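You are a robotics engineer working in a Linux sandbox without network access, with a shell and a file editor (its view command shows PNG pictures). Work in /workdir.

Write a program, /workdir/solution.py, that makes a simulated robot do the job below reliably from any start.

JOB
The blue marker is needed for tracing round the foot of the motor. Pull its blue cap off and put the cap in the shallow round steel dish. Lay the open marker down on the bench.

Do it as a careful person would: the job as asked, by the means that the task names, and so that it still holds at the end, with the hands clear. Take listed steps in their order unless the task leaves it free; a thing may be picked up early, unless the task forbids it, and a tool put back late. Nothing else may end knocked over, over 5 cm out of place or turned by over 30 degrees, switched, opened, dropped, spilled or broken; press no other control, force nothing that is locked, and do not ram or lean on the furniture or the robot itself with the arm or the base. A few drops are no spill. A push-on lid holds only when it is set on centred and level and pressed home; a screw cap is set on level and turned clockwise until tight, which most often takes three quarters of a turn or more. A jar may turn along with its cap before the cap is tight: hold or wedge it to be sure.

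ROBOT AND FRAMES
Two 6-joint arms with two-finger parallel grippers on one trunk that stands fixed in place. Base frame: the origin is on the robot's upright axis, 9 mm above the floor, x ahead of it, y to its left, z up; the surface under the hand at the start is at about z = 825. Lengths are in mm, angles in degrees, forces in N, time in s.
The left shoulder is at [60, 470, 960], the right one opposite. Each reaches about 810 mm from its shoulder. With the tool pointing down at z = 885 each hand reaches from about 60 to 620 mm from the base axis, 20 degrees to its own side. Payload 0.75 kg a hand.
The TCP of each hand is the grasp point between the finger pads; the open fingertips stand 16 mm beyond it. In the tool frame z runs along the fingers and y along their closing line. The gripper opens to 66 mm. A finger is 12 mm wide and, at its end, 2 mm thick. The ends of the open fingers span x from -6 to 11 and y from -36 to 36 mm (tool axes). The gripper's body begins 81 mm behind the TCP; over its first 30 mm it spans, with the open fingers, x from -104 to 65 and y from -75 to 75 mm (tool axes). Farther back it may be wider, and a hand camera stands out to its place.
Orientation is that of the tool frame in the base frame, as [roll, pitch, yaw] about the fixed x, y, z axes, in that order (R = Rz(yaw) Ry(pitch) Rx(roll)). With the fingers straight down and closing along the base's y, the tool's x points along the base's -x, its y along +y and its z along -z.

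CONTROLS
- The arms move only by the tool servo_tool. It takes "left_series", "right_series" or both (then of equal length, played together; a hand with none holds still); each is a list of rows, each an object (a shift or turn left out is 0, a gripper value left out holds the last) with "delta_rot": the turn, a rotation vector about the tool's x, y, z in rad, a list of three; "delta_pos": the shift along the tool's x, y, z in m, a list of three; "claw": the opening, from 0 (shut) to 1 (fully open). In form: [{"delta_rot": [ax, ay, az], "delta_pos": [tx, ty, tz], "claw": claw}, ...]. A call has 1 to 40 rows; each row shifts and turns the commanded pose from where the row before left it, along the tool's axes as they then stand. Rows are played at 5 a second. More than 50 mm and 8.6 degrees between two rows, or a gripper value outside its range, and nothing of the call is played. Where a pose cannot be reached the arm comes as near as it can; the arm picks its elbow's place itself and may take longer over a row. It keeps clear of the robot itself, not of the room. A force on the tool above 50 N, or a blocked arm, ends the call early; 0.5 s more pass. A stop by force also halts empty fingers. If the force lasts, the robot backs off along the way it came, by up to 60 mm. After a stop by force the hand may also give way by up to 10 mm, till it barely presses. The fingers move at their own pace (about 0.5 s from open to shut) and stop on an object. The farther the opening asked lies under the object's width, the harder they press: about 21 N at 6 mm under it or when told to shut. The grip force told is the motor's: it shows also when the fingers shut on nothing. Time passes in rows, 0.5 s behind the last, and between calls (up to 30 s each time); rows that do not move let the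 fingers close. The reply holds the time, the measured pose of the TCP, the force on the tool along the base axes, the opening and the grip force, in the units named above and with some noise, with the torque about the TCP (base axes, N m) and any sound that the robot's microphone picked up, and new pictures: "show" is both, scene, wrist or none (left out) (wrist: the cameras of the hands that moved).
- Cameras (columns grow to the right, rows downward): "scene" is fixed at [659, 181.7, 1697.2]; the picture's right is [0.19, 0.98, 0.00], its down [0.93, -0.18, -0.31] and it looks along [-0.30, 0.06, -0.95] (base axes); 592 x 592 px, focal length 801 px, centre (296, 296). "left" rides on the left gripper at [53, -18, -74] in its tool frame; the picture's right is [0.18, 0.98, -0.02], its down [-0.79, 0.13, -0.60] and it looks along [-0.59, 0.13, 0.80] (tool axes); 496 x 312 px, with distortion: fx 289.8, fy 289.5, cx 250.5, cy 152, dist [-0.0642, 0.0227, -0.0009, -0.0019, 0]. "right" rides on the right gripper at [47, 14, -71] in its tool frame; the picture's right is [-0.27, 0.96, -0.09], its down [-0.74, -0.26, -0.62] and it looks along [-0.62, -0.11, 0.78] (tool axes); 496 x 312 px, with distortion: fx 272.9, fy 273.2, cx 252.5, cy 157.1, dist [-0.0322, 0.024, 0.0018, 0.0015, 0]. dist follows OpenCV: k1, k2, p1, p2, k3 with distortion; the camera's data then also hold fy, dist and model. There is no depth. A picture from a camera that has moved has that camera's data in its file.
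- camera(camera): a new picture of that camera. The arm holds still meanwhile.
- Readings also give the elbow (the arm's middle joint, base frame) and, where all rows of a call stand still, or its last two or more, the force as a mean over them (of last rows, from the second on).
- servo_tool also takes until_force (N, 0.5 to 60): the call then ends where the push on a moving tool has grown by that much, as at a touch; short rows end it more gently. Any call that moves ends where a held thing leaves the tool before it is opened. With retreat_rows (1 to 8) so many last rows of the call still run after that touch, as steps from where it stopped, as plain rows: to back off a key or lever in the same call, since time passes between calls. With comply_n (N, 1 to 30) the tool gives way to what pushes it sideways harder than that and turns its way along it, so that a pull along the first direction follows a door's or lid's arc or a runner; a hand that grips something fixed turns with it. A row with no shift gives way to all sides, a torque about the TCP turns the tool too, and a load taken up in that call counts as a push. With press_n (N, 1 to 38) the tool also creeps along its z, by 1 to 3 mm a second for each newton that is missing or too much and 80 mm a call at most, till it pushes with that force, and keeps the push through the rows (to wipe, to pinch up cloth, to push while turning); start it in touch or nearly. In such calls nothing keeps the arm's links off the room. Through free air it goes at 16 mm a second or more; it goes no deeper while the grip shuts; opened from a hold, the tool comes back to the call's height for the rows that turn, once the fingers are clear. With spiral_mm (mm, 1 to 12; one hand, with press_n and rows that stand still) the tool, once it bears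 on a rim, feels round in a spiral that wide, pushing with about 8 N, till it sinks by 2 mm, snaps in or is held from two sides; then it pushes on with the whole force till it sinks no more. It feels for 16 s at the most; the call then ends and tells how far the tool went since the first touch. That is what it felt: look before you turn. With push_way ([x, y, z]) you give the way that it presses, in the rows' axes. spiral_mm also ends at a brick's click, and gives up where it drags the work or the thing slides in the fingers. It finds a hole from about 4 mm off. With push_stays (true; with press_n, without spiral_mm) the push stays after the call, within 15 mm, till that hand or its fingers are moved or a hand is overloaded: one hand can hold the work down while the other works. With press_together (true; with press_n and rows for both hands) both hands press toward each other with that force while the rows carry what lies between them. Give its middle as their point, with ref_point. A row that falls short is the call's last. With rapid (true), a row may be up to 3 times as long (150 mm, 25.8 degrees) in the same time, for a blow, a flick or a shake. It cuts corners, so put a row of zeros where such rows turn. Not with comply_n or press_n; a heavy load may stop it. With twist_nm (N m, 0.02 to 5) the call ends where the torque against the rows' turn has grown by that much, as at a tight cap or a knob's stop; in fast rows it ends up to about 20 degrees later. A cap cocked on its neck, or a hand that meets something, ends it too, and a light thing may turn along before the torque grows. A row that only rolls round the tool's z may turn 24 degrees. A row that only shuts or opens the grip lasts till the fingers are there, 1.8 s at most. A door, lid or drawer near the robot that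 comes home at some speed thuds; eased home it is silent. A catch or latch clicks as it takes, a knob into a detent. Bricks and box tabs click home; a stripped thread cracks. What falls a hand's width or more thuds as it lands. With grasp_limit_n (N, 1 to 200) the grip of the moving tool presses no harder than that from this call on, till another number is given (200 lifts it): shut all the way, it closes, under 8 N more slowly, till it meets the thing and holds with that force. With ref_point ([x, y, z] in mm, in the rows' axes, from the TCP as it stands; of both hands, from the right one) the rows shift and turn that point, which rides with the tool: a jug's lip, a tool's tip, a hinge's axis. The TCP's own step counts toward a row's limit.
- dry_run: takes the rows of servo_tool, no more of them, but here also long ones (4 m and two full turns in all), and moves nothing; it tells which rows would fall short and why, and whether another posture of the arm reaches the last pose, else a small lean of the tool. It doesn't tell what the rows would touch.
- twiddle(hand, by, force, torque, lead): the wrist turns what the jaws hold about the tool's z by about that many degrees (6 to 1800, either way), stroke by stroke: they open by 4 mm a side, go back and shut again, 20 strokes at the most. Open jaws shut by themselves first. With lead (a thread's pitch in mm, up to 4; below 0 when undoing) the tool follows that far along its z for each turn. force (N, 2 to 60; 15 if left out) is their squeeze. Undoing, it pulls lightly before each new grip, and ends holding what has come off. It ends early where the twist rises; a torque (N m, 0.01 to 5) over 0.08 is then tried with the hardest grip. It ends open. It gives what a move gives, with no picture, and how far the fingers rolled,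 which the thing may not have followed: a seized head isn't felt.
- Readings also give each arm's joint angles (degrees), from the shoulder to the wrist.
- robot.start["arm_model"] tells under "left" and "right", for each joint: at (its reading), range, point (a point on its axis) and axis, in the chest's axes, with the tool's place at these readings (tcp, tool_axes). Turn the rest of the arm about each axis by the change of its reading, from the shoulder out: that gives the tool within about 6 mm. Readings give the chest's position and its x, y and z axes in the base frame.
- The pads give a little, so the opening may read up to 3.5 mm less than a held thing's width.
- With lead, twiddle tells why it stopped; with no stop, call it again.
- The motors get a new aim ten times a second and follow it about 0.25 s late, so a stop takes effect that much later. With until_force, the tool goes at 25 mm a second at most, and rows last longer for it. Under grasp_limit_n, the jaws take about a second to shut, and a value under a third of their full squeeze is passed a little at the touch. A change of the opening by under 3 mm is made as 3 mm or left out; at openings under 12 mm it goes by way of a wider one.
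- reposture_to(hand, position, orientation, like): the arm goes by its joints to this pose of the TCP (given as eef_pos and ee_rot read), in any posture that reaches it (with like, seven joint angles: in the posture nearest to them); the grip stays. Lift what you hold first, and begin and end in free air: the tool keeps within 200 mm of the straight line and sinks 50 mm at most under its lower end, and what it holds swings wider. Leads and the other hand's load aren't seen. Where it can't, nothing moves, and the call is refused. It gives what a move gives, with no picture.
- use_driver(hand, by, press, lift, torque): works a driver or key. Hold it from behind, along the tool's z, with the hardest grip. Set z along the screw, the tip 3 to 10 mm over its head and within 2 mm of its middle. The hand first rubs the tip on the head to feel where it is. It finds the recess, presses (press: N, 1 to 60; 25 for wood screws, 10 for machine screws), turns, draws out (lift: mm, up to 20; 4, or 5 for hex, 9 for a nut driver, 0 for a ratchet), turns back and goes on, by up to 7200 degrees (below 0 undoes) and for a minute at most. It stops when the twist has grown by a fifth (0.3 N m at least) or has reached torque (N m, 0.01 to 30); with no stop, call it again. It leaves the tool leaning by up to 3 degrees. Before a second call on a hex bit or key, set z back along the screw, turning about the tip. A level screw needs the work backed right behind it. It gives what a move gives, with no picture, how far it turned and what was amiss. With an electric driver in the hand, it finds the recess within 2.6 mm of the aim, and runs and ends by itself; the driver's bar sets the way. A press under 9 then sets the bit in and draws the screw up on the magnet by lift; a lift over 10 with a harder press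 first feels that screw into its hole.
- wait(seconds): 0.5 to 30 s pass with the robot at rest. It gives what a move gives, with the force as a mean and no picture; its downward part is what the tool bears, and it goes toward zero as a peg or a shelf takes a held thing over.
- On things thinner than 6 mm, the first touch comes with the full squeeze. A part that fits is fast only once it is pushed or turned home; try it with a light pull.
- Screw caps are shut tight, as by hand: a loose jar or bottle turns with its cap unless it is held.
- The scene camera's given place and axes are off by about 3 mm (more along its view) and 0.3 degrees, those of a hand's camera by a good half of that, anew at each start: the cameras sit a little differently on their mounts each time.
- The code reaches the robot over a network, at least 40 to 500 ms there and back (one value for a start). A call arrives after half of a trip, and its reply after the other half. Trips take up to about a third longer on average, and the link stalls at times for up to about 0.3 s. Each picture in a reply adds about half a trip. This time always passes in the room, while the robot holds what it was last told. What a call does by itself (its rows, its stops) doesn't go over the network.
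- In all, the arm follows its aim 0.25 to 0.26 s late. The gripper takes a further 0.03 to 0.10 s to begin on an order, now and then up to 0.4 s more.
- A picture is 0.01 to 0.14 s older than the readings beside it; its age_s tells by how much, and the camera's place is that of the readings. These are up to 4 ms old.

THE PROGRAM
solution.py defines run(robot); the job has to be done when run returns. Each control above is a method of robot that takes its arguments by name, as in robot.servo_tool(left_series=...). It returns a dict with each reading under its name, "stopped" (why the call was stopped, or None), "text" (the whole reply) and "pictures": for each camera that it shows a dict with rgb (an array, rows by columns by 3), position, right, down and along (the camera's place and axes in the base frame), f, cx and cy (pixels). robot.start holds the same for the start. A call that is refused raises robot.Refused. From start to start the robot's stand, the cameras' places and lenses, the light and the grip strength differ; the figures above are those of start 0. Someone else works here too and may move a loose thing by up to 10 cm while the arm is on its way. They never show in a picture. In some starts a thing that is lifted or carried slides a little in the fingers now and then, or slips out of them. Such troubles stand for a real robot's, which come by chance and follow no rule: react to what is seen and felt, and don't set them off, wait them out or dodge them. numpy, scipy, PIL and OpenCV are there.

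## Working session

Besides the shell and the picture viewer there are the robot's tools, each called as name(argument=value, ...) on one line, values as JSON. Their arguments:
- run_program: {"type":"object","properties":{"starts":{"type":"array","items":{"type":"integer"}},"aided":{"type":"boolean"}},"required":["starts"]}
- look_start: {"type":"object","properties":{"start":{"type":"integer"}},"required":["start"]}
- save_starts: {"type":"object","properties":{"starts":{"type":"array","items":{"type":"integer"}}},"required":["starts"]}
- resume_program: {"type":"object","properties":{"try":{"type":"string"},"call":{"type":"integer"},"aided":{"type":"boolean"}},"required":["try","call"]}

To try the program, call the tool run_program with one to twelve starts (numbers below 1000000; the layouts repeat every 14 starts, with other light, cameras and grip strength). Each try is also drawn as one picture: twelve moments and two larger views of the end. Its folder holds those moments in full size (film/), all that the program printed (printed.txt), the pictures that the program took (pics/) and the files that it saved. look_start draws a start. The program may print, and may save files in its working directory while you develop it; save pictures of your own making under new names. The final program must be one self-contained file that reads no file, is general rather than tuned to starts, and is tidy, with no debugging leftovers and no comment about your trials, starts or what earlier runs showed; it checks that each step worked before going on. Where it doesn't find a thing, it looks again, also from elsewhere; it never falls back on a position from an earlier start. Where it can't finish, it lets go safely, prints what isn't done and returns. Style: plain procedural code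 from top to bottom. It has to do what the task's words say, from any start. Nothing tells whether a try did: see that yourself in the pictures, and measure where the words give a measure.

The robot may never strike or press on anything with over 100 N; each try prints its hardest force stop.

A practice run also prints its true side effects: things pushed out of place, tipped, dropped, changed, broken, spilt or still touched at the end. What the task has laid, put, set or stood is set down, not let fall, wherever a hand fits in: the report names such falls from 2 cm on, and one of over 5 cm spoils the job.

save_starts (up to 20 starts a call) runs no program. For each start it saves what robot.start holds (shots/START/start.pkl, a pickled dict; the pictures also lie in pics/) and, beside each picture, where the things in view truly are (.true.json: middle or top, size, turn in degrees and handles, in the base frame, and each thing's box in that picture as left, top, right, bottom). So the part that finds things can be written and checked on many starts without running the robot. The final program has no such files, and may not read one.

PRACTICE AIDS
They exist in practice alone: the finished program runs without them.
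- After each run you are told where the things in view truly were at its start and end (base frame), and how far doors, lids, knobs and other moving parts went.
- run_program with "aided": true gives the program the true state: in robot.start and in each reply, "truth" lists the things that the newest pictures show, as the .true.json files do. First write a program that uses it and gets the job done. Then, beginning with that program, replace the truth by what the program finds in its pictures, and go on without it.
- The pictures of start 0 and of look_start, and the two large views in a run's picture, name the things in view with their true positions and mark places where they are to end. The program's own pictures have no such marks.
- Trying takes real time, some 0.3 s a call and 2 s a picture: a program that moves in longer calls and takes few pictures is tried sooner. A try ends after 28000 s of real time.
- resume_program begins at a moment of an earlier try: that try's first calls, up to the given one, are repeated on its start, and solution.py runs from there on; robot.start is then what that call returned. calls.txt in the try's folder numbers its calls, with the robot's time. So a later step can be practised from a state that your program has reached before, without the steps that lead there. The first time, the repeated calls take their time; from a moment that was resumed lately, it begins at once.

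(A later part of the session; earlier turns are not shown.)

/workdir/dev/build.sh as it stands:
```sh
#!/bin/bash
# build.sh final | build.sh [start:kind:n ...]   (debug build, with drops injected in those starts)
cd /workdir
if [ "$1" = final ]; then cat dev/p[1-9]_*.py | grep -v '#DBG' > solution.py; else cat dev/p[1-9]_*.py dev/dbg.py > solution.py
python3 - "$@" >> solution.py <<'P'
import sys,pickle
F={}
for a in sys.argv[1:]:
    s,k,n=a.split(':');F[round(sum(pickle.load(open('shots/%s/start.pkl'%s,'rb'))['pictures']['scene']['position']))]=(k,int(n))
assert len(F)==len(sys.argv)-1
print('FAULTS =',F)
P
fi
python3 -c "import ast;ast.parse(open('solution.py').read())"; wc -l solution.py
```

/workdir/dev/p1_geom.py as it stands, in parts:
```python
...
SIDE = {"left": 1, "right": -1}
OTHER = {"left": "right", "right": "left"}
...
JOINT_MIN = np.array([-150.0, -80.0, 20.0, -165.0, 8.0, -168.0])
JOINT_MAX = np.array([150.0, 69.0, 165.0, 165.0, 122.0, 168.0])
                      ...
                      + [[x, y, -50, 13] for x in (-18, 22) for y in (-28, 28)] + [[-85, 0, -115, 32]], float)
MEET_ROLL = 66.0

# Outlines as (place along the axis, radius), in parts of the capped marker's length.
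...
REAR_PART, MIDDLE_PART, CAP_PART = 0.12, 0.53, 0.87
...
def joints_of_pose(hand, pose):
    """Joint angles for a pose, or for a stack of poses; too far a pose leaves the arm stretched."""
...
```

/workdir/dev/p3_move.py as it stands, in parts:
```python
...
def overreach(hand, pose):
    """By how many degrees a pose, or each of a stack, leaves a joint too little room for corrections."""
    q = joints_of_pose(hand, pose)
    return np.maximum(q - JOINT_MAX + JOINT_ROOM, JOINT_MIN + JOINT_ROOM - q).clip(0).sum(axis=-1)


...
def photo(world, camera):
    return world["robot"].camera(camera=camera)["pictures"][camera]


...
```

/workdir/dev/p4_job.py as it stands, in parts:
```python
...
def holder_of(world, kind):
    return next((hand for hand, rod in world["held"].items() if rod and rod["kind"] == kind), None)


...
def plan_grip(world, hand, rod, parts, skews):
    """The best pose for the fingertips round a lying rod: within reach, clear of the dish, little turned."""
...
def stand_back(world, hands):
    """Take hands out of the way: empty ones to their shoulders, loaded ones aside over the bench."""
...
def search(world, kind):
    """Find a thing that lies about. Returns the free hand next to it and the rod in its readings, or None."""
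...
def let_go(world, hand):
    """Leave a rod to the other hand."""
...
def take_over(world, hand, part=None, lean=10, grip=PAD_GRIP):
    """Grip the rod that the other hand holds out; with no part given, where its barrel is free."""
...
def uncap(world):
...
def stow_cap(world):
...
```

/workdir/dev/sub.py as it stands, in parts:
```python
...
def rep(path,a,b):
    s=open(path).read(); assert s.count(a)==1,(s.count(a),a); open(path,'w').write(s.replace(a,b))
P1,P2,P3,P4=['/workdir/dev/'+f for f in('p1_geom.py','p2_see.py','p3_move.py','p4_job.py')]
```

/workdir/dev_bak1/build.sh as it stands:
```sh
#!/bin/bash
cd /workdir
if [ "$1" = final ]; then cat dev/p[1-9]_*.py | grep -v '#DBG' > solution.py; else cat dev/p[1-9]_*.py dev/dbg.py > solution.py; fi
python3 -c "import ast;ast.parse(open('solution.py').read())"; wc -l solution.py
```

```bash
cd /workdir && cat dev/p4_job.py; cat dev/dbg.py
```

```text
# ---------------------------------------------------------------- gripping

def grip_axes(hand, forward, lean, roll, skew=0.0):
    """Tool axes for a grip across a rod: leaning along it, rolled and skewed to the hand's own side."""
    angles = np.broadcast_arrays(-skew * SIDE[hand], -roll * SIDE[hand], 180.0 - lean)
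    return axes_along(forward) @ turn("ZXY", np.array(angles).T)


def grip_pose(point, axes, grip):
    return point - axes @ grip, axes


def outward(hand, place):
    return unit((place - shoulder(hand)) * [1, 1, 0])


def lean_of(held):
    return np.degrees(np.arctan(-held["axis"][2] / held["axis"][0]))


def away_from(axis, pose):
    """The way from a rod's axis straight out toward the hand that grips it."""
    return unit(axis * (pose[1][:, 2] @ axis) - pose[1][:, 2])


def holder_of(world, kind):
    return next((hand for hand, rod in world["held"].items() if rod and rod["kind"] == kind), None)


def clearance(world, hand, poses, floor):
    """For a stack of poses: how near the hand's body and camera come to the dish's rim or the bench."""
    balls = np.vstack([HAND_BALLS, np.r_[world["camera"][hand], 14]])
    centres = poses[0][:, None] + balls[:, :3] @ poses[1].swapaxes(1, 2)
    rim, radius = world["dish"]
    beside = np.linalg.norm((centres - rim)[..., :2], axis=2) - radius
    above = np.maximum(centres[..., 2] - rim[2], 0)
    return np.min(np.minimum(np.hypot(beside, above), centres[..., 2] - floor) - balls[:, 3], axis=1)


def plan_grip(world, hand, rod, parts, skews):
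    """The best pose for the fingertips round a lying rod: within reach, clear of the dish, little turned."""
    lean, roll, skew, part = np.array(list(itertools.product(range(8, 47, 2), range(-15, 16, 3), skews, parts))).T
    poses = grip_pose(point_on(rod, part[:, None]), grip_axes(hand, rod["axis"], lean, roll, skew), TIP_GRIP)
    room, over = clearance(world, hand, poses, middle(rod)[2] + 5), overreach(hand, poses)
    wanted = 12 if rod["kind"] == "cap" else 33
    cost = (((lean - wanted) / 4) ** 2 + (roll / 8) ** 2 + (np.sin(np.radians(skew)) / 0.09) ** 2
            + ((part - parts[0]) / 0.03) ** 2 + (2 * over) ** 2 + ((25 - room).clip(0) / 4) ** 2)
    k = cost.argmin()
    dbg('plan', hand, 'lean %d roll %d skew %d part %.2f cost %d room %d over %.1f' % (lean[k], roll[k], skew[k], part[k], cost[k], room[k], over[k]))  #DBG
    return (poses[0][k], poses[1][k]), part[k], skew[k]


def close_on(world, hand, rod, grip):
    """Shut the fingers on a rod and note how it lies in them."""
    set_opening(world, hand, 0, grasp_limit_n=FULL_GRIP)
    if not EMPTY_OPENING < opening_of(world, hand) < 0.18 * rod["length"]:
        set_opening(world, hand, 36)
        return False
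    rod = rod_in_tool(rod, pose_of(world, hand))
    part = (grip - rod["rear"]) @ rod["axis"] / rod["length"]
    axis = unit(rod["axis"] * [1, 0, 1])
    world["held"][hand] = dict(rod, axis=axis, rear=grip - part * rod["length"] * axis, part=part)
    dbg('held', hand, float(part), 'off', point_on(rod, part) - grip, 'lean', float(lean_of(world["held"][hand])))  #DBG
    return True


def rise(world, hand):
    """Take a hand that is low over the bench up to where it can travel."""
    for height, back, pace in ((65, 6, 10), (125, 40, 20)):
        pose = pose_of(world, hand)
        climb = world["level"] + height - pose[0][2]
        if climb > 25:
            move(world, {hand: shifted(pose, climb * UP - back * outward(hand, pose[0]))}, pace=pace)


def stand_back(world, hands):
    """Take hands out of the way: empty ones to their shoulders, loaded ones aside over the bench."""
    goals = {}
    for hand in hands:
        rise(world, hand)
        if world["held"][hand]:
            goal = world["meeting"] + [-40, 230 * SIDE[hand], 30], grip_axes(hand, FORWARD, 15, 40)
        else:
            goal = np.array([270, 400 * SIDE[hand], world["level"] + 210]), turn("ZY", [-20 * SIDE[hand], 165])
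        if np.linalg.norm((goal[0] - pose_of(world, hand)[0])[:2]) > 25:
            goals[hand] = goal
    if goals:
        move(world, goals, opening=FULL_OPENING, pace=28)


# ---------------------------------------------------------------- finding things

def nearest_hand(hands, place):
    return min(hands, key=lambda hand: np.linalg.norm(place - shoulder(hand)))


def look_at(world, hand, place, height, behind=0.8):
    """A picture of a place from a hand's camera, taken from as near to it as the arm gets."""
    way = outward(hand, place)
    position = place - behind * height * way
    position[2] = world["level"] + height
    reach = np.linalg.norm((position - shoulder(hand))[:2])
    poses = [(position + (other - reach) * way, turn("ZY", [heading(way), 165])) for other in range(200, 660, 10)]
    pose = min(poses, key=lambda pose: np.linalg.norm(pose[0] - position) + 50 * overreach(hand, pose))
    move(world, {hand: pose}, opening=FULL_OPENING, pace=28)
    return photo(world, hand)


def search_places(world):
    """Places from which the hands' cameras cover the bench within reach."""
    return [np.array([x, y, world["level"]]) for x, y in
            ((620, 0), (640, 250), (660, 480), (420, 250), (420, 0), (420, -250), (660, -480), (640, -250))]


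def loose_rods(world, picture, kind, covers=()):
    """What a picture shows of this kind, leaving out what a hand holds and what has the wrong size."""
    rods = lying_rods(picture, kind, world["level"], covers)
    for hand, held in world["held"].items():
        if held:
            toward = middle(rod_in_base(held, pose_of(world, hand))) - picture["position"]
            rods = [rod for rod in rods if np.linalg.norm(np.cross(unit(middle(rod) - picture["position"]), toward)) > 75]
    dbg('  loose', kind, [(middle(r).round().tolist(), round(r["length"]), r["dbg"]) for r in rods])  #DBG
    if world["length"]:
        rods = [rod for rod in rods if 0.78 < rod["length"] / world["length"] < 1.45]
    return rods


def search(world, kind):
    """Find a thing that lies about. Returns the free hand next to it and the rod in its readings, or None."""
    stand_back(world, SIDE)
    scene = photo(world, "scene")
    free = [hand for hand in SIDE if not world["held"][hand]]
    sightings = loose_rods(world, scene, kind)[:2]
    for place, sighting in itertools.zip_longest([middle(rod) for rod in sightings] + search_places(world), sightings):
        for height in (190, 130):
            hand = nearest_hand(free, place)
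            stand_back(world, [OTHER[hand]])
            picture = look_at(world, hand, place, height)
            rods = loose_rods(world, picture, kind, finger_covers(world, hand))
            if not rods:
                break
            length = world["length"] or USUAL_LENGTH
            if sighting and not world["length"]:
                length, miss = length_from_two_views(scene, sighting, picture, rods[0])
                dbg('two views', float(length), float(miss))  #DBG
                if miss > 35:
                    return None
            rod = rescaled(picture, rods[0], length / rods[0]["length"])
            place = middle(rod)
            if not world["length"]:
                world["level"] = place[2]
            dbg_fit(world, hand, picture, [], rod, rod, 1, [], 0, 0)  #DBG
        else:
            world["length"] = length
            world["dish"] = find_dish(scene, world["level"] + RIM_HEIGHT, world["dish"]) or world["dish"]
            return hand, rod
    return None


def sight_dish(world, hand, place):
    """Look for the dish about a place, by the scene camera and by a hand's, from near and from farther back."""
    height = world["level"] + RIM_HEIGHT
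    for behind in (0.4, 1.1):
        picture = look_at(world, hand, place, 190, behind)
        dish = find_dish(photo(world, "scene"), height, world["dish"]) or find_dish(picture, height, world["dish"])
        if dish:
            world["dish"] = dish
            return True
    return False


def search_dish(world):
    for place in search_places(world):
        hand = nearest_hand(SIDE, place)
        stand_back(world, [OTHER[hand]])
        if sight_dish(world, hand, place):
            return


# ---------------------------------------------------------------- handling things

def pick_up(world, hand, rod):
    """Take a lying rod with the fingertips and lift it.

    A slow, light pinch first draws it into line; then the fingers settle on the bench and grip.
    """
    parts = [CAP_PART] if rod["kind"] == "cap" else [MIDDLE_PART, MIDDLE_PART + 0.04, REAR_PART]
    skews = np.arange(-12, 13, 4)
    pose, part, skew = plan_grip(world, hand, rod, parts, np.r_[skews, skews + 180])
    skews = skews + 180 * (skew > 90)
    move(world, {hand: shifted(pose, 100 * UP - 35 * outward(hand, pose[0]))})
    for height, back, opening, shift in ((48, 15, FULL_OPENING, (6, 10, 8)), (22, 0, 34, 4)):
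        move(world, {hand: shifted(pose, height * UP - back * outward(hand, pose[0]))}, opening=opening, pace=12)
        rod = sight_rod(world, hand, rod, shift, 3)
        if not rod:
            return False
        pose = plan_grip(world, hand, rod, [part], skews)[0]
    if not sink_to_touch(world, hand, shifted(pose, 8 * UP), 30):
        return False
    rod = sight_rod(world, hand, rod, 3, 2) or rod
    set_opening(world, hand, 0, grasp_limit_n=GENTLE_GRIP)
    move(world, {hand: shifted(pose_of(world, hand), -8 * UP)}, opening=opening_of(world, hand) + 5, free=False)
    if not close_on(world, hand, rod, TIP_GRIP):
        return False
    if not world["spot"]:
        rod = rod_in_base(world["held"][hand], pose_of(world, hand))
        world["spot"] = hand, point_on(rod, MIDDLE_PART), unit(rod["axis"] * [1, 1, 0])
        world["meeting"] = np.array([max(world["dish"][0][0] + 45, 445), 0, world["level"] + 140])
    rise(world, hand)
    return bool(world["held"][hand])


def hover_over(world, hand, rod):
    """Bring what a hand holds to just above this rod. Returns the pose for setting it down there."""
    held = world["held"][hand]
    pose = plan_grip(world, hand, rod, [held["part"]], [0 if held["axis"][0] < 0 else 180])[0]
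    for height, back in ((world["level"] + 120 - pose[0][2], 35), (50, 0)):
        if world["held"][hand]:
            move(world, {hand: shifted(pose, height * UP - back * outward(hand, pose[0]))})
    return pose


def set_down(world, hand, pose):
    """Lower what a hand holds till it touches, and leave it there."""
    if not world["held"][hand] or not sink_to_touch(world, hand, shifted(pose, 20 * UP), 50):
        return False
    world["held"][hand] = None
    set_opening(world, hand, 0.14 * world["length"] + 10)
    rise(world, hand)
    return True


def let_go(world, hand):
    """Leave a rod to the other hand."""
    pose, held = pose_of(world, hand), world["held"][hand]
    if held and world["held"][OTHER[hand]]:
        world["held"][hand] = None
        set_opening(world, hand, 44)
        move(world, {hand: shifted(pose, 70 * away_from(pose[1] @ held["axis"], pose))})


def plan_meeting(world, hand, part, lean):
    """Where the other hand is to hold its rod out, and from where this one first looks at it.

    The rod points ahead between the hands, turned so that no wrist is straight or twisted far.
    """
    holder = OTHER[hand]
    held = world["held"][holder]
    place = np.r_[min(world["meeting"][0], 495), world["meeting"][1:]]
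    plans = []
    for swing, shift in itertools.product(range(-8, 25, 4), (0, 15, -15, 30)):
        ahead = turn("z", SIDE[hand] * swing)[:, 0]
        offer = grip_pose(place + shift * FORWARD, grip_axes(holder, ahead, lean_of(held), MEET_ROLL),
                          point_on(held, (part + held["part"]) / 2))
        rod, axes = rod_in_base(held, offer), grip_axes(hand, ahead, lean, MEET_ROLL)
        view = grip_pose(point_on(rod, 0.4 + 0.25 * part), axes, np.array([-52.0, 0, 95]))
        grip = grip_pose(point_on(rod, part), axes, PAD_GRIP)
        cost = overreach(hand, shifted(grip, 50 * ahead)) + abs(shift) / 5 + abs(swing) / 20
        for each, pose in ((holder, offer), (hand, view), (hand, grip)):
            twist, bend = joints_of_pose(each, pose)[3:5]
            cost += 3 * overreach(each, pose) + max(0, 27 - bend) ** 2 / 10 + (SIDE[each] * twist / 30 + 3) ** 2
        plans.append((cost, offer, view))
    return min(plans, key=lambda plan: plan[0])[1:]


def take_over(world, hand, part=None, lean=10, grip=PAD_GRIP):
    """Grip the rod that the other hand holds out; with no part given, where its barrel is free."""
    holder = OTHER[hand]
    held = world["held"][holder]
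    if not held:
        return False
    part = part or (REAR_PART if held["part"] > 0.33 else middle_part("barrel"))
    offer, view = plan_meeting(world, hand, part, lean)
    if not move(world, {hand: view, holder: offer}, opening=FULL_OPENING):
        return False
    dbg([joints_of_pose(h, pose_of(world, h)).astype(int) for h in SIDE])  #DBG
    rod = sight_rod(world, hand, rod_in_base(held, offer), 20, 8)
    for back in (30, 0, 0, None):
        if not rod or not world["held"][holder]:
            return False
        axes = grip_axes(hand, np.sign(rod["axis"][0]) * rod["axis"], lean, MEET_ROLL)
        pose = grip_pose(point_on(rod, part), axes, grip)
        miss = np.linalg.norm(pose[0] - pose_of(world, hand)[0])
        if miss < 4 or back is None:
            return miss < 9 and close_on(world, hand, rod, grip)
        move(world, {hand: shifted(pose, back * away_from(rod["axis"], pose))}, opening=50, pace=12)
        rod = sight_rod(world, hand, rod, 4, 3)


def pull_apart(world, hand):
    """Draw the cap in this hand off the barrel in the other. Returns whether the two parted."""
    holder, held = OTHER[hand], world["held"]
    starts = {each: pose_of(world, each) for each in SIDE}
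    axis = unit(sum(starts[each][1] @ held[each]["axis"] for each in SIDE))
    parted = False
    for stroke in (35, 50):
        move(world, {hand: shifted(starts[hand], stroke * axis), holder: shifted(starts[holder], -stroke * axis)},
             pace=3, free=False)
        gained = (pose_of(world, hand)[0] - starts[hand][0] - pose_of(world, holder)[0] + starts[holder][0]) @ axis
        clear = gained > 50 and all(held.values())
        parted = parted or clear or "pop" in str(world["reply"].get("heard"))
        if clear or not all(held.values()):
            break
    for each, kind in ((hand, "cap"), (holder, "barrel")):
        if parted and held[each]:
            held[each]["kind"] = kind
    return parted


# ---------------------------------------------------------------- the job
# Each step starts from whatever the hands hold by then, so it can be tried again.

def uncap(world):
    held = world["held"]
    if not any(held.values()):
        found = search(world, "marker")
        if found and not world["dish"]:
            search_dish(world)
            return False
        if not found or not pick_up(world, *found):
            return False
    hand = nearest_hand(SIDE, world["dish"][0])
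    holder = OTHER[hand]
    if not held[holder] and not take_over(world, holder):
        return False
    if held[hand] and held[hand]["part"] < CAP_PART - 0.08:
        let_go(world, hand)
    if not held[hand] and not take_over(world, hand, CAP_PART):
        return False
    if all(held.values()) and pull_apart(world, hand):
        return True
    if all(held.values()):
        let_go(world, holder if held[holder]["part"] > 0.33 else hand)
    return False


def lies_in(dish, rod):
    return np.linalg.norm((middle(rod) - dish[0])[:2]) < dish[1] - 10


def stow_cap(world):
    if not holder_of(world, "barrel"):
        found = search(world, "barrel")
        if found and (lies_in(world["dish"], found[1]) or not holder_of(world, "cap")):
            pick_up(world, *found)
    if not holder_of(world, "cap"):
        found = search(world, "cap")
        if found and lies_in(world["dish"], found[1]):
            return True
        if not found or not pick_up(world, *found):
            return False
    hand = holder_of(world, "cap")
    rise(world, hand)
    stand_back(world, [OTHER[hand]])
    if not sight_dish(world, hand, world["dish"][0]) or not world["held"][hand]:
        return False
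    place = world["dish"][0] - 22 * UP
    axis = -np.sign(world["held"][hand]["axis"][0]) * outward(hand, place)
    cap = make_rod("cap", place, axis, world["length"])
    pose = hover_over(world, hand, cap)
    dish = find_dish(photo(world, "scene"), world["dish"][0][2], world["dish"])
    if dish and np.linalg.norm(dish[0] - world["dish"][0]) > 30:
        world["dish"] = dish
        return False
    if not set_down(world, hand, pose):
        return False
    sight_dish(world, hand, place)
    cap = sight_rod(world, hand, cap, (20, 20, 8), 30)
    return bool(cap) and lies_in(world["dish"], cap)


def lay_marker(world):
    if not holder_of(world, "barrel"):
        found = search(world, "barrel")
        if not found or not pick_up(world, *found):
            return False
    hand, place, axis = world["spot"]
    if not world["held"][hand] and not take_over(world, hand, lean=30, grip=TIP_GRIP):
        return False
    let_go(world, OTHER[hand])
    rise(world, hand)
    stand_back(world, [OTHER[hand]])
    held = world["held"][hand]
    if not held:
        return False
    way = -np.sign(held["axis"][0] * (axis @ outward(hand, place)))
    barrel = make_rod("barrel", place, way * axis, world["length"])
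    if not set_down(world, hand, hover_over(world, hand, barrel)):
        return False
    picture = look_at(world, hand, middle(barrel), 130)
    return bool(loose_rods(world, picture, "barrel", finger_covers(world, hand)))


def put_away(world):
    """Lay whatever the hands still hold on the bench below them, and take the hands clear."""
    if holder_of(world, "marker"):
        let_go(world, "left")
    stand_back(world, SIDE)
    for hand, held in world["held"].items():
        if held:
            rod = rod_in_base(held, pose_of(world, hand))
            place = np.r_[middle(rod)[:2], world["level"] + 25]
            rod = make_rod(rod["kind"], place, unit(rod["axis"] * [1, 1, 0]), rod["length"])
            set_down(world, hand, hover_over(world, hand, rod))
    stand_back(world, SIDE)


def new_world(robot):
    """All that the program knows: of the arms, of what they hold, and of the things on the bench."""
    world = {"robot": robot, "reply": robot.start, "aim": {}, "aim_guessed": dict.fromkeys(SIDE, False),
             "trail": {}, "camera": {}, "held": dict.fromkeys(SIDE),
             "length": None, "dish": None, "spot": None, "meeting": None}
    for hand in SIDE:
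        position, axes = pose_of(world, hand)
        q = joints_of_pose(hand, (position, axes))
        sag = np.clip(q[1] + q[2] + q[4] - 180, 0, 1.3)
        world["aim"][hand] = pose_of_joints(hand, q - sag * np.array([0, 0.5, 0.5, 0, 0, 0]))
        world["trail"][hand] = FIRST_TRAIL.copy()
        picture = robot.start["pictures"][hand]
        world["camera"][hand] = (picture["position"] - 11 * picture["along"] - position) @ axes
    world["level"] = min(pose_of(world, hand)[0][2] for hand in SIDE) - 190
    return world


def run(robot):
    world = new_world(robot)
    steps = [(uncap, "pulling the cap off"), (stow_cap, "putting the cap in the dish"),
             (lay_marker, "laying the open marker down")]
    for _ in range(ATTEMPTS):
        dbg('STEP', steps[0][1])  #DBG
        try:
            if steps[0][0](world):
                steps.pop(0)
        except robot.Refused as refusal:
            print("A move was refused:", refusal)
        if not steps:
            break
    try:
        put_away(world)
    except robot.Refused as refusal:
        print("The hands could not be taken clear:", refusal)
    print("Not done: " + "; ".join(name for _, name in steps) if steps else "Done.")


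import pickle
np.set_printoptions(precision=1, suppress=True, linewidth=220)
LOG = {'moves': [], 'fits': [], 'replies': []}
LINES = []
ALL = []
def dbg(*a):
    LINES.append(' '.join(('%.2f' % x if isinstance(x, float) else str(x)) for x in a))
def dbg_move(world, hand, goal, aim, way, short, free, whole):
    r = world['reply']; p = pose_of(world, hand)
    LOG['moves'].append(dict(hand=hand, q=joints_of_pose(hand, p), cmd=joints_of_pose(hand, aim), way=way, short=short, free=free, whole=whole, err=p[0] - goal[0], t=r['time']))
    dbg('#%d t%.0f' % (len(LOG['replies']), r['time']), hand[0], goal[0], 'err', p[0] - goal[0], 'lag', joints_of_pose(hand, aim) - joints_of_pose(hand, p), 'F', np.round(r[hand + '_force']).astype(int), 'op', r[hand + '_opening'], '' if whole else ('CUT', r['stopped']))
def dbg_fit(world, hand, picture, edge, guess, rod, share, covers, shift, swing):
    im = cv2.resize(np.ascontiguousarray(picture['rgb'][..., ::-1]), None, fx=1, fy=1)
    for r, c in ((guess, (0, 0, 255)), (rod, (0, 255, 0))):
        cv2.polylines(im, [cv2.convexHull((project(picture, rod_surface(r)) * 16).astype(np.int32))], True, c, 1, cv2.LINE_AA, 4)
    for e in edge[::3]: cv2.circle(im, (int(e[0] + .5), int(e[1] + .5)), 0, (0, 255, 255), -1)
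    cv2.imwrite('fit%03d.png' % len(LOG['replies']), im)
    t = rod_in_tool(rod, pose_of(world, hand))
    LOG['fits'].append(dict(hand=hand, picture=picture, guess=guess, rod=rod, covers=covers, shift=shift, swing=swing, pose=pose_of(world, hand), n=len(LOG['replies'])))
    dbg('  fit#%d' % len(LOG['replies']), hand[0], rod['kind'], middle(rod), 'moved', middle(rod) - middle(guess), 'head %.1f dip %.1f' % (heading(rod['axis']), np.degrees(np.arcsin(rod['axis'][2]))), 'share', float(share), 'tool', point_on(t, .5), np.round(t['axis'] * 100))
class Spy:
    def __init__(self, robot): self.r = robot; self.start = robot.start; self.Refused = robot.Refused
    def __getattr__(self, name):
        def call(**kw):
            if name == 'servo_tool': inject(self.r, kw)
            r = getattr(self.r, name)(**kw)
            LOG['replies'].append(r)
            extra = [l for l in r['text'].split('\n') if not l.startswith(('time', 'left_', 'right_', 'chest', 'pictures', 'taken', 'stops so far')) and 'joints allow' not in l and l.strip()]
            if extra: dbg('  TEXT', extra)
            if r.get('truth'):
                now = ' '.join('%s %s %d/%d' % (t['name'][-4:], np.array(t['centre']).astype(int), t['yaw'], t['tilt']) for t in r['truth'] if 'marker' in t['name'] or 'dish' in t['name'])
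                if now != LOG.get('last'): dbg('  truth', now)
                LOG['last'] = now
            return r
        return call
BOX = {'n': 0}
real_new_world = new_world
def new_world(robot):
    BOX['w'] = real_new_world(robot); return BOX['w']
def inject(robot, kw):
    w = BOX['w']; key = round(sum(LOG['start']['pictures']['scene']['position']))
    if key not in FAULTS: return
    kind, n = FAULTS[key]
    hands = [h for h in SIDE if w['held'][h] and w['held'][h]['kind'] == kind]
    if len(hands) == 1 and len(kw.get(hands[0] + '_series', [])) > 3:
        BOX['n'] += 1
        if BOX['n'] == n:
            dbg('INJECT drop', kind, pose_of(w, hands[0])[0])
            robot.servo_tool(**{hands[0] + '_series': [{'claw': .6}, {}, {}, {}, {}, {'claw': 0}, {}, {}]})
real_run = run
def run(robot):
    LOG['start'] = robot.start
    try:
        real_run(Spy(robot))
    finally:
        open('dbg.txt', 'w').write('\n'.join(LINES) + '\n')
        pickle.dump(LOG, open('log.pkl', 'wb'))
```

```bash
cd /workdir && cat dev/inj.sh; ls runs | tail -12; N=70 bash dev/inj.sh runs/017_start19 | cut -c1-220
```

```text
for d in "$@"; do echo == $d; grep -E '^(STEP|INJECT|LOST|held|plan|sight none|  TEXT|  loose)|CUT' $d/dbg.txt | sed -n '/INJECT\|LOST/,$p' | grep -v pop | tr -s ' ' | sed 's/ off \[.*//; s/^STEP \(....\).*/STEP \1/; s/ loose \([a-z]*\) \[(.*/ saw \1/' | cut -c1-90 | uniq | head -${N:-14} | tr '\n' ';'; echo; done
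016_start14
016_start15
016_start16
016_start17
016_start19
016_start20
017_start18
017_start19
017_start22
017_start24
017_start26
017_start27
== runs/017_start19
INJECT drop barrel [380.1 4.8 924.2];LOST left barrel;plan right lean 12 roll 0 skew 0 part 0.87 cost 0 room 30 over 0.0;STEP layi; saw barrel; loose barrel [];STEP layi; saw barrel; loose barrel [];STEP layi; saw barrel
```

```bash
cd /workdir && for s in 19 27 22; do echo == $s; sed -n '/INJECT/,$p' runs/017_start$s/dbg.txt | grep -v '^#\|^opening' | cut -c1-200 | head -50; done
```

```text
== 19
INJECT drop barrel [380.1   4.8 924.2]
  truth rker [438 -35 821] -9/89  cap [538   1 928] 83/91 dish [427 -36 819] -107/0
LOST left barrel
  truth rker [438 -35 821] -9/89  cap [363 -98 974] 143/84 dish [427 -36 819] -107/0
  dish [420.  -36.  834.6] 70.00 0.89
plan right lean 12 roll 0 skew 0 part 0.87 cost 0 room 30 over 0.0
  truth rker [438 -35 821] -9/89  cap [391 -65 905] 143/86 dish [427 -36 819] -107/0
  truth rker [438 -35 821] -9/89  cap [413 -38 872] 142/87 dish [427 -36 819] -107/0
  truth rker [438 -35 821] -9/89  cap [414 -38 872] 142/87 dish [427 -36 819] -107/0
  dish [418.  -38.  834.6] 70.00 0.67
  truth rker [438 -35 821] -9/89  cap [413 -38 841] 142/87 dish [427 -36 819] -107/0
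  truth rker [438 -35 821] -9/89  cap [413 -38 839] 142/87 dish [427 -36 819] -107/0
  truth rker [438 -36 821] -9/89  cap [412 -38 833] 142/87 dish [427 -36 819] -107/0
  truth rker [438 -36 821] -9/89  cap [412 -37 831] 142/87 dish [427 -36 819] -107/0
  truth rker [438 -35 821] -9/89  cap [412 -37 831] 143/87 dish [427 -36 819] -107/0
  truth rker [438 -35 821] -9/89  cap [412 -36 831] 143/87 dish [427 -36 819] -107/0
  truth rker [439 -36 821] -10/89  cap [412 -36 821] 143/90 dish [428 -37 819] -108/0
  dish [420.  -38.  834.6] 70.00 0.87
  fit#59 r cap [414.3 -29.7 801.3] moved [ -5.7   6.3 -11.3] head 51.7 dip 5.6 share 1.00 tool [ 14.9   6.3 179.2] [-99.   2.  16.]
STEP laying the open marker down
  loose barrel [([423.0, -46.0, 783.0], 130, [0.98, 0.73]), ([425.0, -41.0, 783.0], 141, [0.83, 0.64]), ([418.0, -17.0, 783.0], 122, [0.93, 0.45])]
  loose barrel []
  loose barrel []
  loose barrel []
  truth rker [439 -36 821] -10/89
  loose barrel []
  loose barrel []
  truth rker [439 -36 821] -10/89  cap [412 -36 821] 143/90 dish [428 -37 819] -108/0
  loose barrel []
  loose barrel []
  loose barrel []
  truth rker [439 -36 821] -10/89
  loose barrel []
  truth rker [439 -36 821] -10/89 dish [428 -37 819] -108/0  cap [412 -36 821] 143/90
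  loose barrel []
STEP laying the open marker down
  truth rker [439 -36 821] -10/89  cap [412 -36 821] 143/90 dish [428 -37 819] -108/0
  loose barrel [([423.0, -46.0, 783.0], 130, [0.98, 0.73]), ([425.0, -40.0, 783.0], 142, [0.82, 0.64]), ([417.0, -17.0, 783.0], 122, [0.94, 0.45])]
  loose barrel []
  loose barrel []
  loose barrel []
  truth rker [439 -36 821] -10/89
  loose barrel []
  truth rker [439 -36 821] -10/89  cap [412 -36 821] 143/90
  truth rker [439 -36 821] -10/89
  loose barrel []
  truth rker [439 -36 821] -10/89  cap [412 -36 821] 143/90 dish [428 -37 819] -108/0
  loose barrel []
  loose barrel []
  loose barrel []
== 27
INJECT drop barrel [464.6   2.1 939.2]
  truth rker [386 -43 856] -10/65  cap [405  21 833] 40/90 dish [406  20 832] -80/0
LOST left barrel
STEP laying the open marker down
  loose barrel []
  loose barrel []
  truth rker [386 -43 856] -10/65
  loose barrel []
  loose barrel []
  truth rker [386 -43 856] -10/65  cap [405  21 833] 40/90 dish [406  20 832] -80/0
  loose barrel []
  loose barrel []
  loose barrel []
  loose barrel []
  loose barrel []
STEP laying the open marker down
  loose barrel []
  loose barrel []
  truth rker [386 -43 856] -10/65
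  loose barrel []
  loose barrel []
  truth rker [386 -43 856] -10/65  cap [405  21 833] 40/90 dish [406  20 832] -80/0
  loose barrel []
  loose barrel []
  loose barrel []
  loose barrel []
  loose barrel []
STEP laying the open marker down
  loose barrel []
  loose barrel []
  truth rker [386 -43 856] -10/65
  loose barrel []
  loose barrel []
  truth rker [386 -43 856] -10/65  cap [405  21 833] 40/90 dish [406  20 832] -80/0
  loose barrel []
  loose barrel []
  loose barrel []
  loose barrel []
  loose barrel []
STEP laying the open marker down
  loose barrel [([372.0, -39.0, 804.0], 162, [0.6, 0.7])]
  loose barrel [([420.0, -13.0, 804.0], 143, [0.71, 0.8])]
  fit#130 r barrel [394.7 -39.2 837.3] moved [0. 0. 0.] head -88.8 dip 5.4 share 1.00 tool [-113.9  -20.3  192.9] [ 74. -60. -29.]
  loose barrel [([426.0, -8.0, 804.0], 161, [0.69, 0.77])]
  fit#132 r barrel [391.2 -44.3 848.1] moved [0. 0. 0.] head -90.7 dip 9.1 share 1.00 tool [-69.5  -6.8 107.3] [ 72. -59. -35.]
  dish [404.   18.  855.8] 74.00 0.80
plan right lean 32 roll 0 skew 180 part 0.53 cost 0 room 30 over 0.0
  fit#135 r barrel [385.9 -56.3 894.3] moved [ -5.4 -12.1  46.2] head -106.3 dip 9.6 share 0.71 tool [ 0.4 -3.  12.4] [ 81.  26. -52.]
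plan right lean 32 roll 0 skew 180 part 0.53 cost 0 room 30 over 0.0
  fit#137 r barrel [370.9 -68.5 909.9] moved [-15.  -12.2  15.6] head -104.3 dip 37.4 share 0.83 tool [14.3 11.1  7.8] [ 50.  -2. -86.]
== 22
INJECT drop cap [501.6   6.2 940.8]
  truth rker [ 392 -230  971] 79/110 dish [399  22 829] -93/0  cap [505 -69 818] -46/90
LOST left cap
  dish [396.   22.  848.2] 74.00 0.82
STEP putting the cap in the dish
  truth rker [ 392 -230  971] 79/110  cap [505 -69 818] -46/90 dish [399  22 829] -93/0
  loose cap [([497.0, -69.0, 796.0], 127, [1.0, 1.03])]
  truth rker [ 392 -230  971] 79/110 dish [399  22 829] -93/0  cap [505 -69 818] -46/90
  loose cap [([531.0, -75.0, 796.0], 142, [0.98, 1.05])]
  fit#37 l cap [506.7 -52.5 828.8] moved [0. 0. 0.] head 53.7 dip -1.4 share 1.00 tool [-113.5  -22.3  190.3] [25. 97. -4.]
  loose cap [([531.0, -81.0, 796.0], 147, [0.96, 1.05])]
  fit#39 l cap [507.1 -57.  826.1] moved [0. 0. 0.] head 52.0 dip -1.8 share 1.00 tool [-93.5 -40.9 124.8] [21. 98. -2.]
  dish [396.   22.  848.2] 74.00 0.83
plan left lean 8 roll 6 skew 12 part 0.87 cost 4055 room 26 over 31.8
  truth rker [ 392 -230  971] 79/110 dish [414  22 830] -104/2  cap [505 -69 818] -46/90
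sight none
STEP putting the cap in the dish
  truth rker [ 392 -230  971] 79/110 dish [414  22 829] -103/0  cap [505 -69 818] -46/90
  truth rker [ 392 -230  971] 79/110  cap [505 -69 818] -46/90 dish [414  22 829] -103/0
  loose cap [([497.0, -69.0, 796.0], 127, [1.0, 1.03])]
  truth rker [ 392 -230  971] 79/110 dish [414  22 829] -103/0  cap [505 -69 818] -46/90
  loose cap [([527.0, -76.0, 796.0], 141, [0.97, 1.04])]
  fit#47 l cap [504.4 -54.7 830.2] moved [0. 0. 0.] head 53.6 dip -1.5 share 1.00 tool [-87.8 -28.1 213.4] [24. 97. -5.]
  loose cap [([528.0, -81.0, 796.0], 145, [0.97, 1.05])]
  fit#49 l cap [506.4 -58.6 825.8] moved [0. 0. 0.] head 51.7 dip -1.9 share 1.00 tool [-80.9 -41.9 137.6] [20. 98. -3.]
  dish [408.   22.  848.2] 72.00 0.78
plan left lean 8 roll 6 skew 8 part 0.87 cost 4063 room 23 over 31.9
  truth rker [ 392 -230  971] 78/110 dish [414  22 829] -104/0  cap [505 -69 818] -46/90
sight none
STEP putting the cap in the dish
  truth rker [ 392 -230  971] 78/110 dish [414  22 829] -103/0  cap [505 -69 818] -46/90
  truth rker [ 392 -230  971] 78/110  cap [505 -69 818] -46/90 dish [414  22 829] -103/0
  loose cap [([497.0, -69.0, 796.0], 127, [1.0, 1.03])]
  truth rker [ 392 -230  971] 78/110 dish [414  22 829] -103/0  cap [505 -69 818] -46/90
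  loose cap [([526.0, -75.0, 796.0], 141, [0.97, 1.05])]
  fit#58 l cap [505.1 -55.  829.5] moved [0. 0. 0.] head 52.7 dip -1.2 share 1.00 tool [-85.2 -29.2 211.7] [23. 97. -5.]
  loose cap [([527.0, -81.0, 796.0], 145, [0.96, 1.04])]
  fit#60 l cap [505.7 -58.7 826.3] moved [0. 0. 0.] head 51.7 dip -1.9 share 1.00 tool [-74.2 -42.1 141.1] [20. 98. -3.]
  dish [408.   22.  848.2] 72.00 0.79
plan left lean 8 roll 6 skew 12 part 0.87 cost 4052 room 23 over 31.8
  truth rker [ 391 -230  971] 78/110 dish [415  21 831] -103/3  cap [505 -69 818] -46/90
sight none
STEP putting the cap in the dish
  truth rker [ 392 -230  971] 78/110 dish [414  21 829] -103/0  cap [505 -69 818] -46/90
  truth rker [ 392 -230  971] 78/110  cap [505 -69 818] -46/90 dish [414  21 829] -103/0
  loose cap [([497.0, -69.0, 796.0], 127, [1.0, 1.03])]
  truth rker [ 392 -230  971] 78/110 dish [414  21 829] -103/0  cap [505 -69 818] -46/90
  loose cap [([527.0, -76.0, 796.0], 142, [0.97, 1.05])]
  fit#68 l cap [505.  -54.7 829.7] moved [0. 0. 0.] head 52.8 dip -0.8 share 1.00 tool [-90.  -27.7 201.4] [23. 97. -5.]
  loose cap [([527.0, -81.0, 796.0], 146, [0.96, 1.04])]
```

```bash
cd /workdir && ls runs/017_start19/pics | sed -n '14,26p' | tr '\n' ' '; echo; ls runs/017_start27/pics | sed -n '14,26p' | tr '\n' ' '; echo; cat dev/mont.py; grep -h '^plan' runs/01[345]*/dbg.txt | awk '{print $NF, $(NF-2)}' | sort -n | tail -5
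```

```text
011_right.png 013_right.json 013_right.png 019_right.json 019_right.png 029_left.json 029_left.png 031_left.json 031_left.png 033_left.json 033_left.png 040_right.json 040_right.png 
011_left.png 013_left.json 013_left.png 019_left.json 019_left.png 029_right.json 029_right.png 031_right.json 031_right.png 034_right.json 034_right.png 040_left.json 040_left.png 
import sys,glob
from PIL import Image, ImageDraw
out=sys.argv[1];cols=int(sys.argv[2]);fs=sys.argv[3:]
ims=[Image.open(f).convert('RGB') for f in fs]
w=max(i.size[0] for i in ims)
rows=[ims[i:i+cols] for i in range(0,len(ims),cols)]
H=[max(i.size[1] for i in r) for r in rows]
im=Image.new('RGB',(w*cols,sum(H)))
for k,(a,f) in enumerate(zip(ims,fs)):
    ImageDraw.Draw(a).text((5,5),f.replace('runs/','').replace('pics/',''),fill=(255,255,0))
    im.paste(a,((k%cols)*w,sum(H[:k//cols])))
im.save(out)
1.7 3
1.8 3
1.8 3
2.1 3
2.3 3
```

```bash
cd /workdir && ls runs/017_start19/pics/*.png | sed -n '16,28p' | xargs -n1 basename | tr '\n' ' '; echo; ls runs/017_start27/pics/*.png | sed -n '18,32p' | xargs -n1 basename| tr '\n' ' '; echo;  grep -h '^plan' runs/01[345]*/dbg.txt | awk '{print $(NF-2), $NF}' | sort -n | uniq | head -5
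```

```text
047_right.png 055_right.png 057_scene.png 060_scene.png 072_right.png 073_scene.png 074_right.png 076_scene.png 078_right.png 080_right.png 085_left.png 087_left.png 089_left.png 
056_scene.png 070_left.png 071_scene.png 072_left.png 075_left.png 077_left.png 080_left.png 091_scene.png 093_left.png 096_left.png 098_left.png 100_left.png 103_left.png 106_right.png 109_right.png 
1 0.8
3 1.2
3 1.4
3 1.7
3 1.8
```

```bash
cd /workdir && python3 dev/mont.py view/m.png 2 runs/017_start19/pics/078_right.png runs/017_start19/pics/072_right.png runs/017_start27/pics/103_left.png runs/017_start27/pics/106_right.png; grep -H '^plan' runs/01[345]*/dbg.txt | awk '$(NF-2)<12{print $1, $(NF-2), $NF}' | sort | uniq | head -30
```

```text
runs/013_start12/dbg.txt:plan 3 1.8
runs/013_start12/dbg.txt:plan 3 2.3
runs/013_start12/dbg.txt:plan 4 1.1
runs/013_start12/dbg.txt:plan 5 1.4
runs/014_start110/dbg.txt:plan 3 1.2
runs/014_start110/dbg.txt:plan 3 1.7
runs/014_start110/dbg.txt:plan 4 1.2
runs/014_start114/dbg.txt:plan 10 0.3
runs/014_start116/dbg.txt:plan 10 0.0
runs/014_start116/dbg.txt:plan 10 0.5
runs/014_start116/dbg.txt:plan 11 0.0
runs/014_start120/dbg.txt:plan 1 0.8
runs/014_start120/dbg.txt:plan 6 0.8
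runs/014_start120/dbg.txt:plan 8 0.5
runs/014_start120/dbg.txt:plan 8 0.8
runs/015_start124/dbg.txt:plan 3 1.4
runs/015_start124/dbg.txt:plan 3 1.8
runs/015_start124/dbg.txt:plan 3 2.1
runs/015_start124/dbg.txt:plan 4 1.5
runs/015_start131/dbg.txt:plan 10 0.1
runs/015_start131/dbg.txt:plan 10 0.2
runs/015_start131/dbg.txt:plan 11 0.3
runs/015_start131/dbg.txt:plan 11 0.4
```

View /workdir/view/m.png

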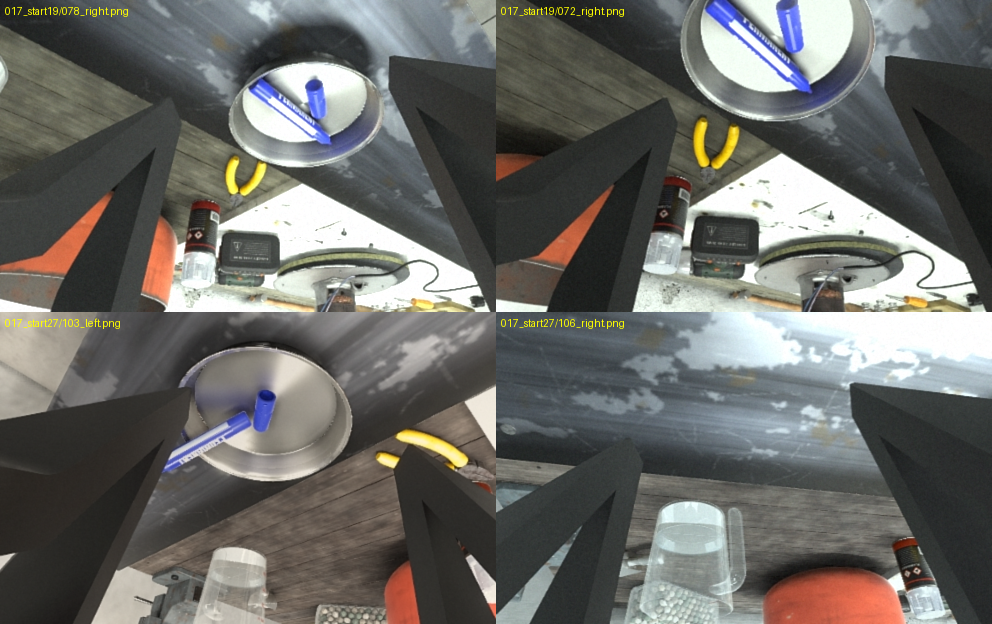

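```bash
cd /workdir/dev && cat sub.py && python3 - <<'E'
from sub import *
rep(P4,'''def search(world, kind):
    """Find a thing that lies about. Returns the free hand next to it and the rod in its readings, or None."""
    stand_back(world, SIDE)
    scene = photo(world, "scene")
    free = [hand for hand in SIDE if not world["held"][hand]]
''','''def search(world, kind, hands=SIDE):
    """Find a thing that lies about. Returns the free hand next to it and the rod in its readings, or None."""
    stand_back(world, SIDE)
    scene = photo(world, "scene")
    free = [hand for hand in hands if not world["held"][hand]]
''')
rep(P4,'''def pick_up(world, hand, rod):
    """Take a lying rod with the fingertips and lift it.

    A slow, light pinch first draws it into line; then the fingers settle on the bench and grip.
    """
    parts = [CAP_PART] if rod["kind"] == "cap" else [MIDDLE_PART, MIDDLE_PART + 0.04, REAR_PART]
    skews = np.arange(-12, 13, 4)
    pose, part, skew = plan_grip(world, hand, rod, parts, np.r_[skews, skews + 180])
    skews = skews + 180 * (skew > 90)
''','''def plan_pick(world, hand, rod):
    """The best grip of a lying rod, either way round, or None if this hand cannot get at it."""
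    parts = [CAP_PART] if rod["kind"] == "cap" else [MIDDLE_PART, MIDDLE_PART + 0.04, REAR_PART]
    plan = plan_grip(world, hand, rod, parts, np.r_[SKEWS, SKEWS + 180])
    return plan if overreach(hand, plan[0]) < 10 else None


def pick_up(world, hand, rod):
    """Take a lying rod with the fingertips and lift it.

    A slow, light pinch first draws it into line; then the fingers settle on the bench and grip.
    """
    plan = plan_pick(world, hand, rod)
    if not plan:
        return False
    pose, part, skew = plan
    skews = SKEWS + 180 * (skew > 90)
''')
rep(P1,'''MEET_ROLL = 66.0
''','''SKEWS = np.arange(-12, 13, 4)
MEET_ROLL = 66.0
''')
rep(P4,'''def pull_apart(world, hand):''','''def fetch(world, hand, rod):
    """Pick a rod up. Where only the other hand gets at it, that one hands its load over and looks for itself."""
    other = OTHER[hand]
    if plan_pick(world, hand, rod) or not plan_pick(world, other, rod):
        return pick_up(world, hand, rod)
    if holder_of(world, "barrel") == other and take_over(world, hand):
        let_go(world, other)
    found = not world["held"][other] and search(world, rod["kind"], [other])
    return bool(found) and pick_up(world, *found)


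def pull_apart(world, hand):''')
s=open(P4).read()
i=s.index('def uncap(world)')
s=s[:i]+s[i:].replace('pick_up(world, *found)','fetch(world, *found)')
open(P4,'w').write(s)
rep(P4,'''def stow_cap(world):
    if not holder_of(world, "barrel"):
''','''def stow_cap(world):
    stand_back(world, [hand for hand in SIDE if hand != holder_of(world, "cap")])
    if not holder_of(world, "barrel"):
''')
E
grep -n "fetch\|pick_up" p4_job.py; cat t_plan.py | head -40
```

```text
import re
def put(path,name,new):
    """replace top-level def `name` in path by text new"""
    s=open(path).read()
    m=re.search(r'^def %s\(.*?(?=^(def |# ----|[A-Z_]+ = )|\Z)'%name,s,re.S|re.M)
    assert m,name
    open(path,'w').write(s[:m.start()]+(new.strip('\n')+'\n\n\n' if new.strip() else '')+s[m.end():])
def rep(path,a,b):
    s=open(path).read(); assert s.count(a)==1,(s.count(a),a); open(path,'w').write(s.replace(a,b))
P1,P2,P3,P4=['/workdir/dev/'+f for f in('p1_geom.py','p2_see.py','p3_move.py','p4_job.py')]
189:def pick_up(world, hand, rod):
298:def fetch(world, hand, rod):
302:        return pick_up(world, hand, rod)
306:    return bool(found) and pick_up(world, *found)
339:        if not found or not fetch(world, *found):
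365:            fetch(world, *found)
370:        if not found or not fetch(world, *found):
395:        if not found or not fetch(world, *found):
import sys,json,pickle,os;sys.path.insert(0,'/workdir')
import solution as S
from solution import *
def truth(s):
    T={t['name']:t for t in json.load(open('shots/%d/pics/000_scene.true.json'%s))['things']}
    return T
starts=sorted(map(int,os.listdir('shots')),key=lambda s:(s%14,s))
for s in starts:
    T=truth(s)
    if 'blue marker' not in T or 'steel parts dish' not in T: print(s,'hidden');continue
    class R: start=pickle.load(open('shots/%d/start.pkl'%s,'rb'))
    w=new_world(R);m=T['blue marker'];d=T['steel parts dish']
    L=m['size'][2]/.92;ax=turn('z',m['yaw']-90)[:,0]
    c=np.array(m['centre'])+.04*L*ax
    hand=nearest_hand(SIDE,c)
    rod=make_rod('marker',c+8*outward(hand,c),ax,L)
    w['dish']=(np.r_[d['centre'][:2],c[2]+52],d['size'][0]/2)
    out=[]
    for sk in ([0],[0,4],[0,4,8],[0,4,8,12]):
        S.LINES.clear();plan_grip(w,hand,rod,[.53],sk);out.append(' '.join(S.LINES[0].split()[3::2][:3]+S.LINES[0].split()[11::2]))
    if int(out[0].split()[3])>8: print('%3d %2d'%(s,s%14),hand[0],c.astype(int),int(m['yaw']-90),' | '.join('%-22s'%o for o in out))
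```

```bash
cd /workdir/dev && python3 - <<'E'
from sub import *
rep(P4,'''    return plan if overreach(hand, plan[0]) < 10 else None
''','''    q = joints_of_pose(hand, plan[0])
    return plan if np.abs(q - np.clip(q, JOINT_MIN, JOINT_MAX)).max() < 2 else None
''')
E
cd .. && bash dev/build.sh 19:barrel:1 22:cap:1 24:cap:2 26:cap:1 25:marker:3 23:marker:2
```

```text
1035 solution.py
```

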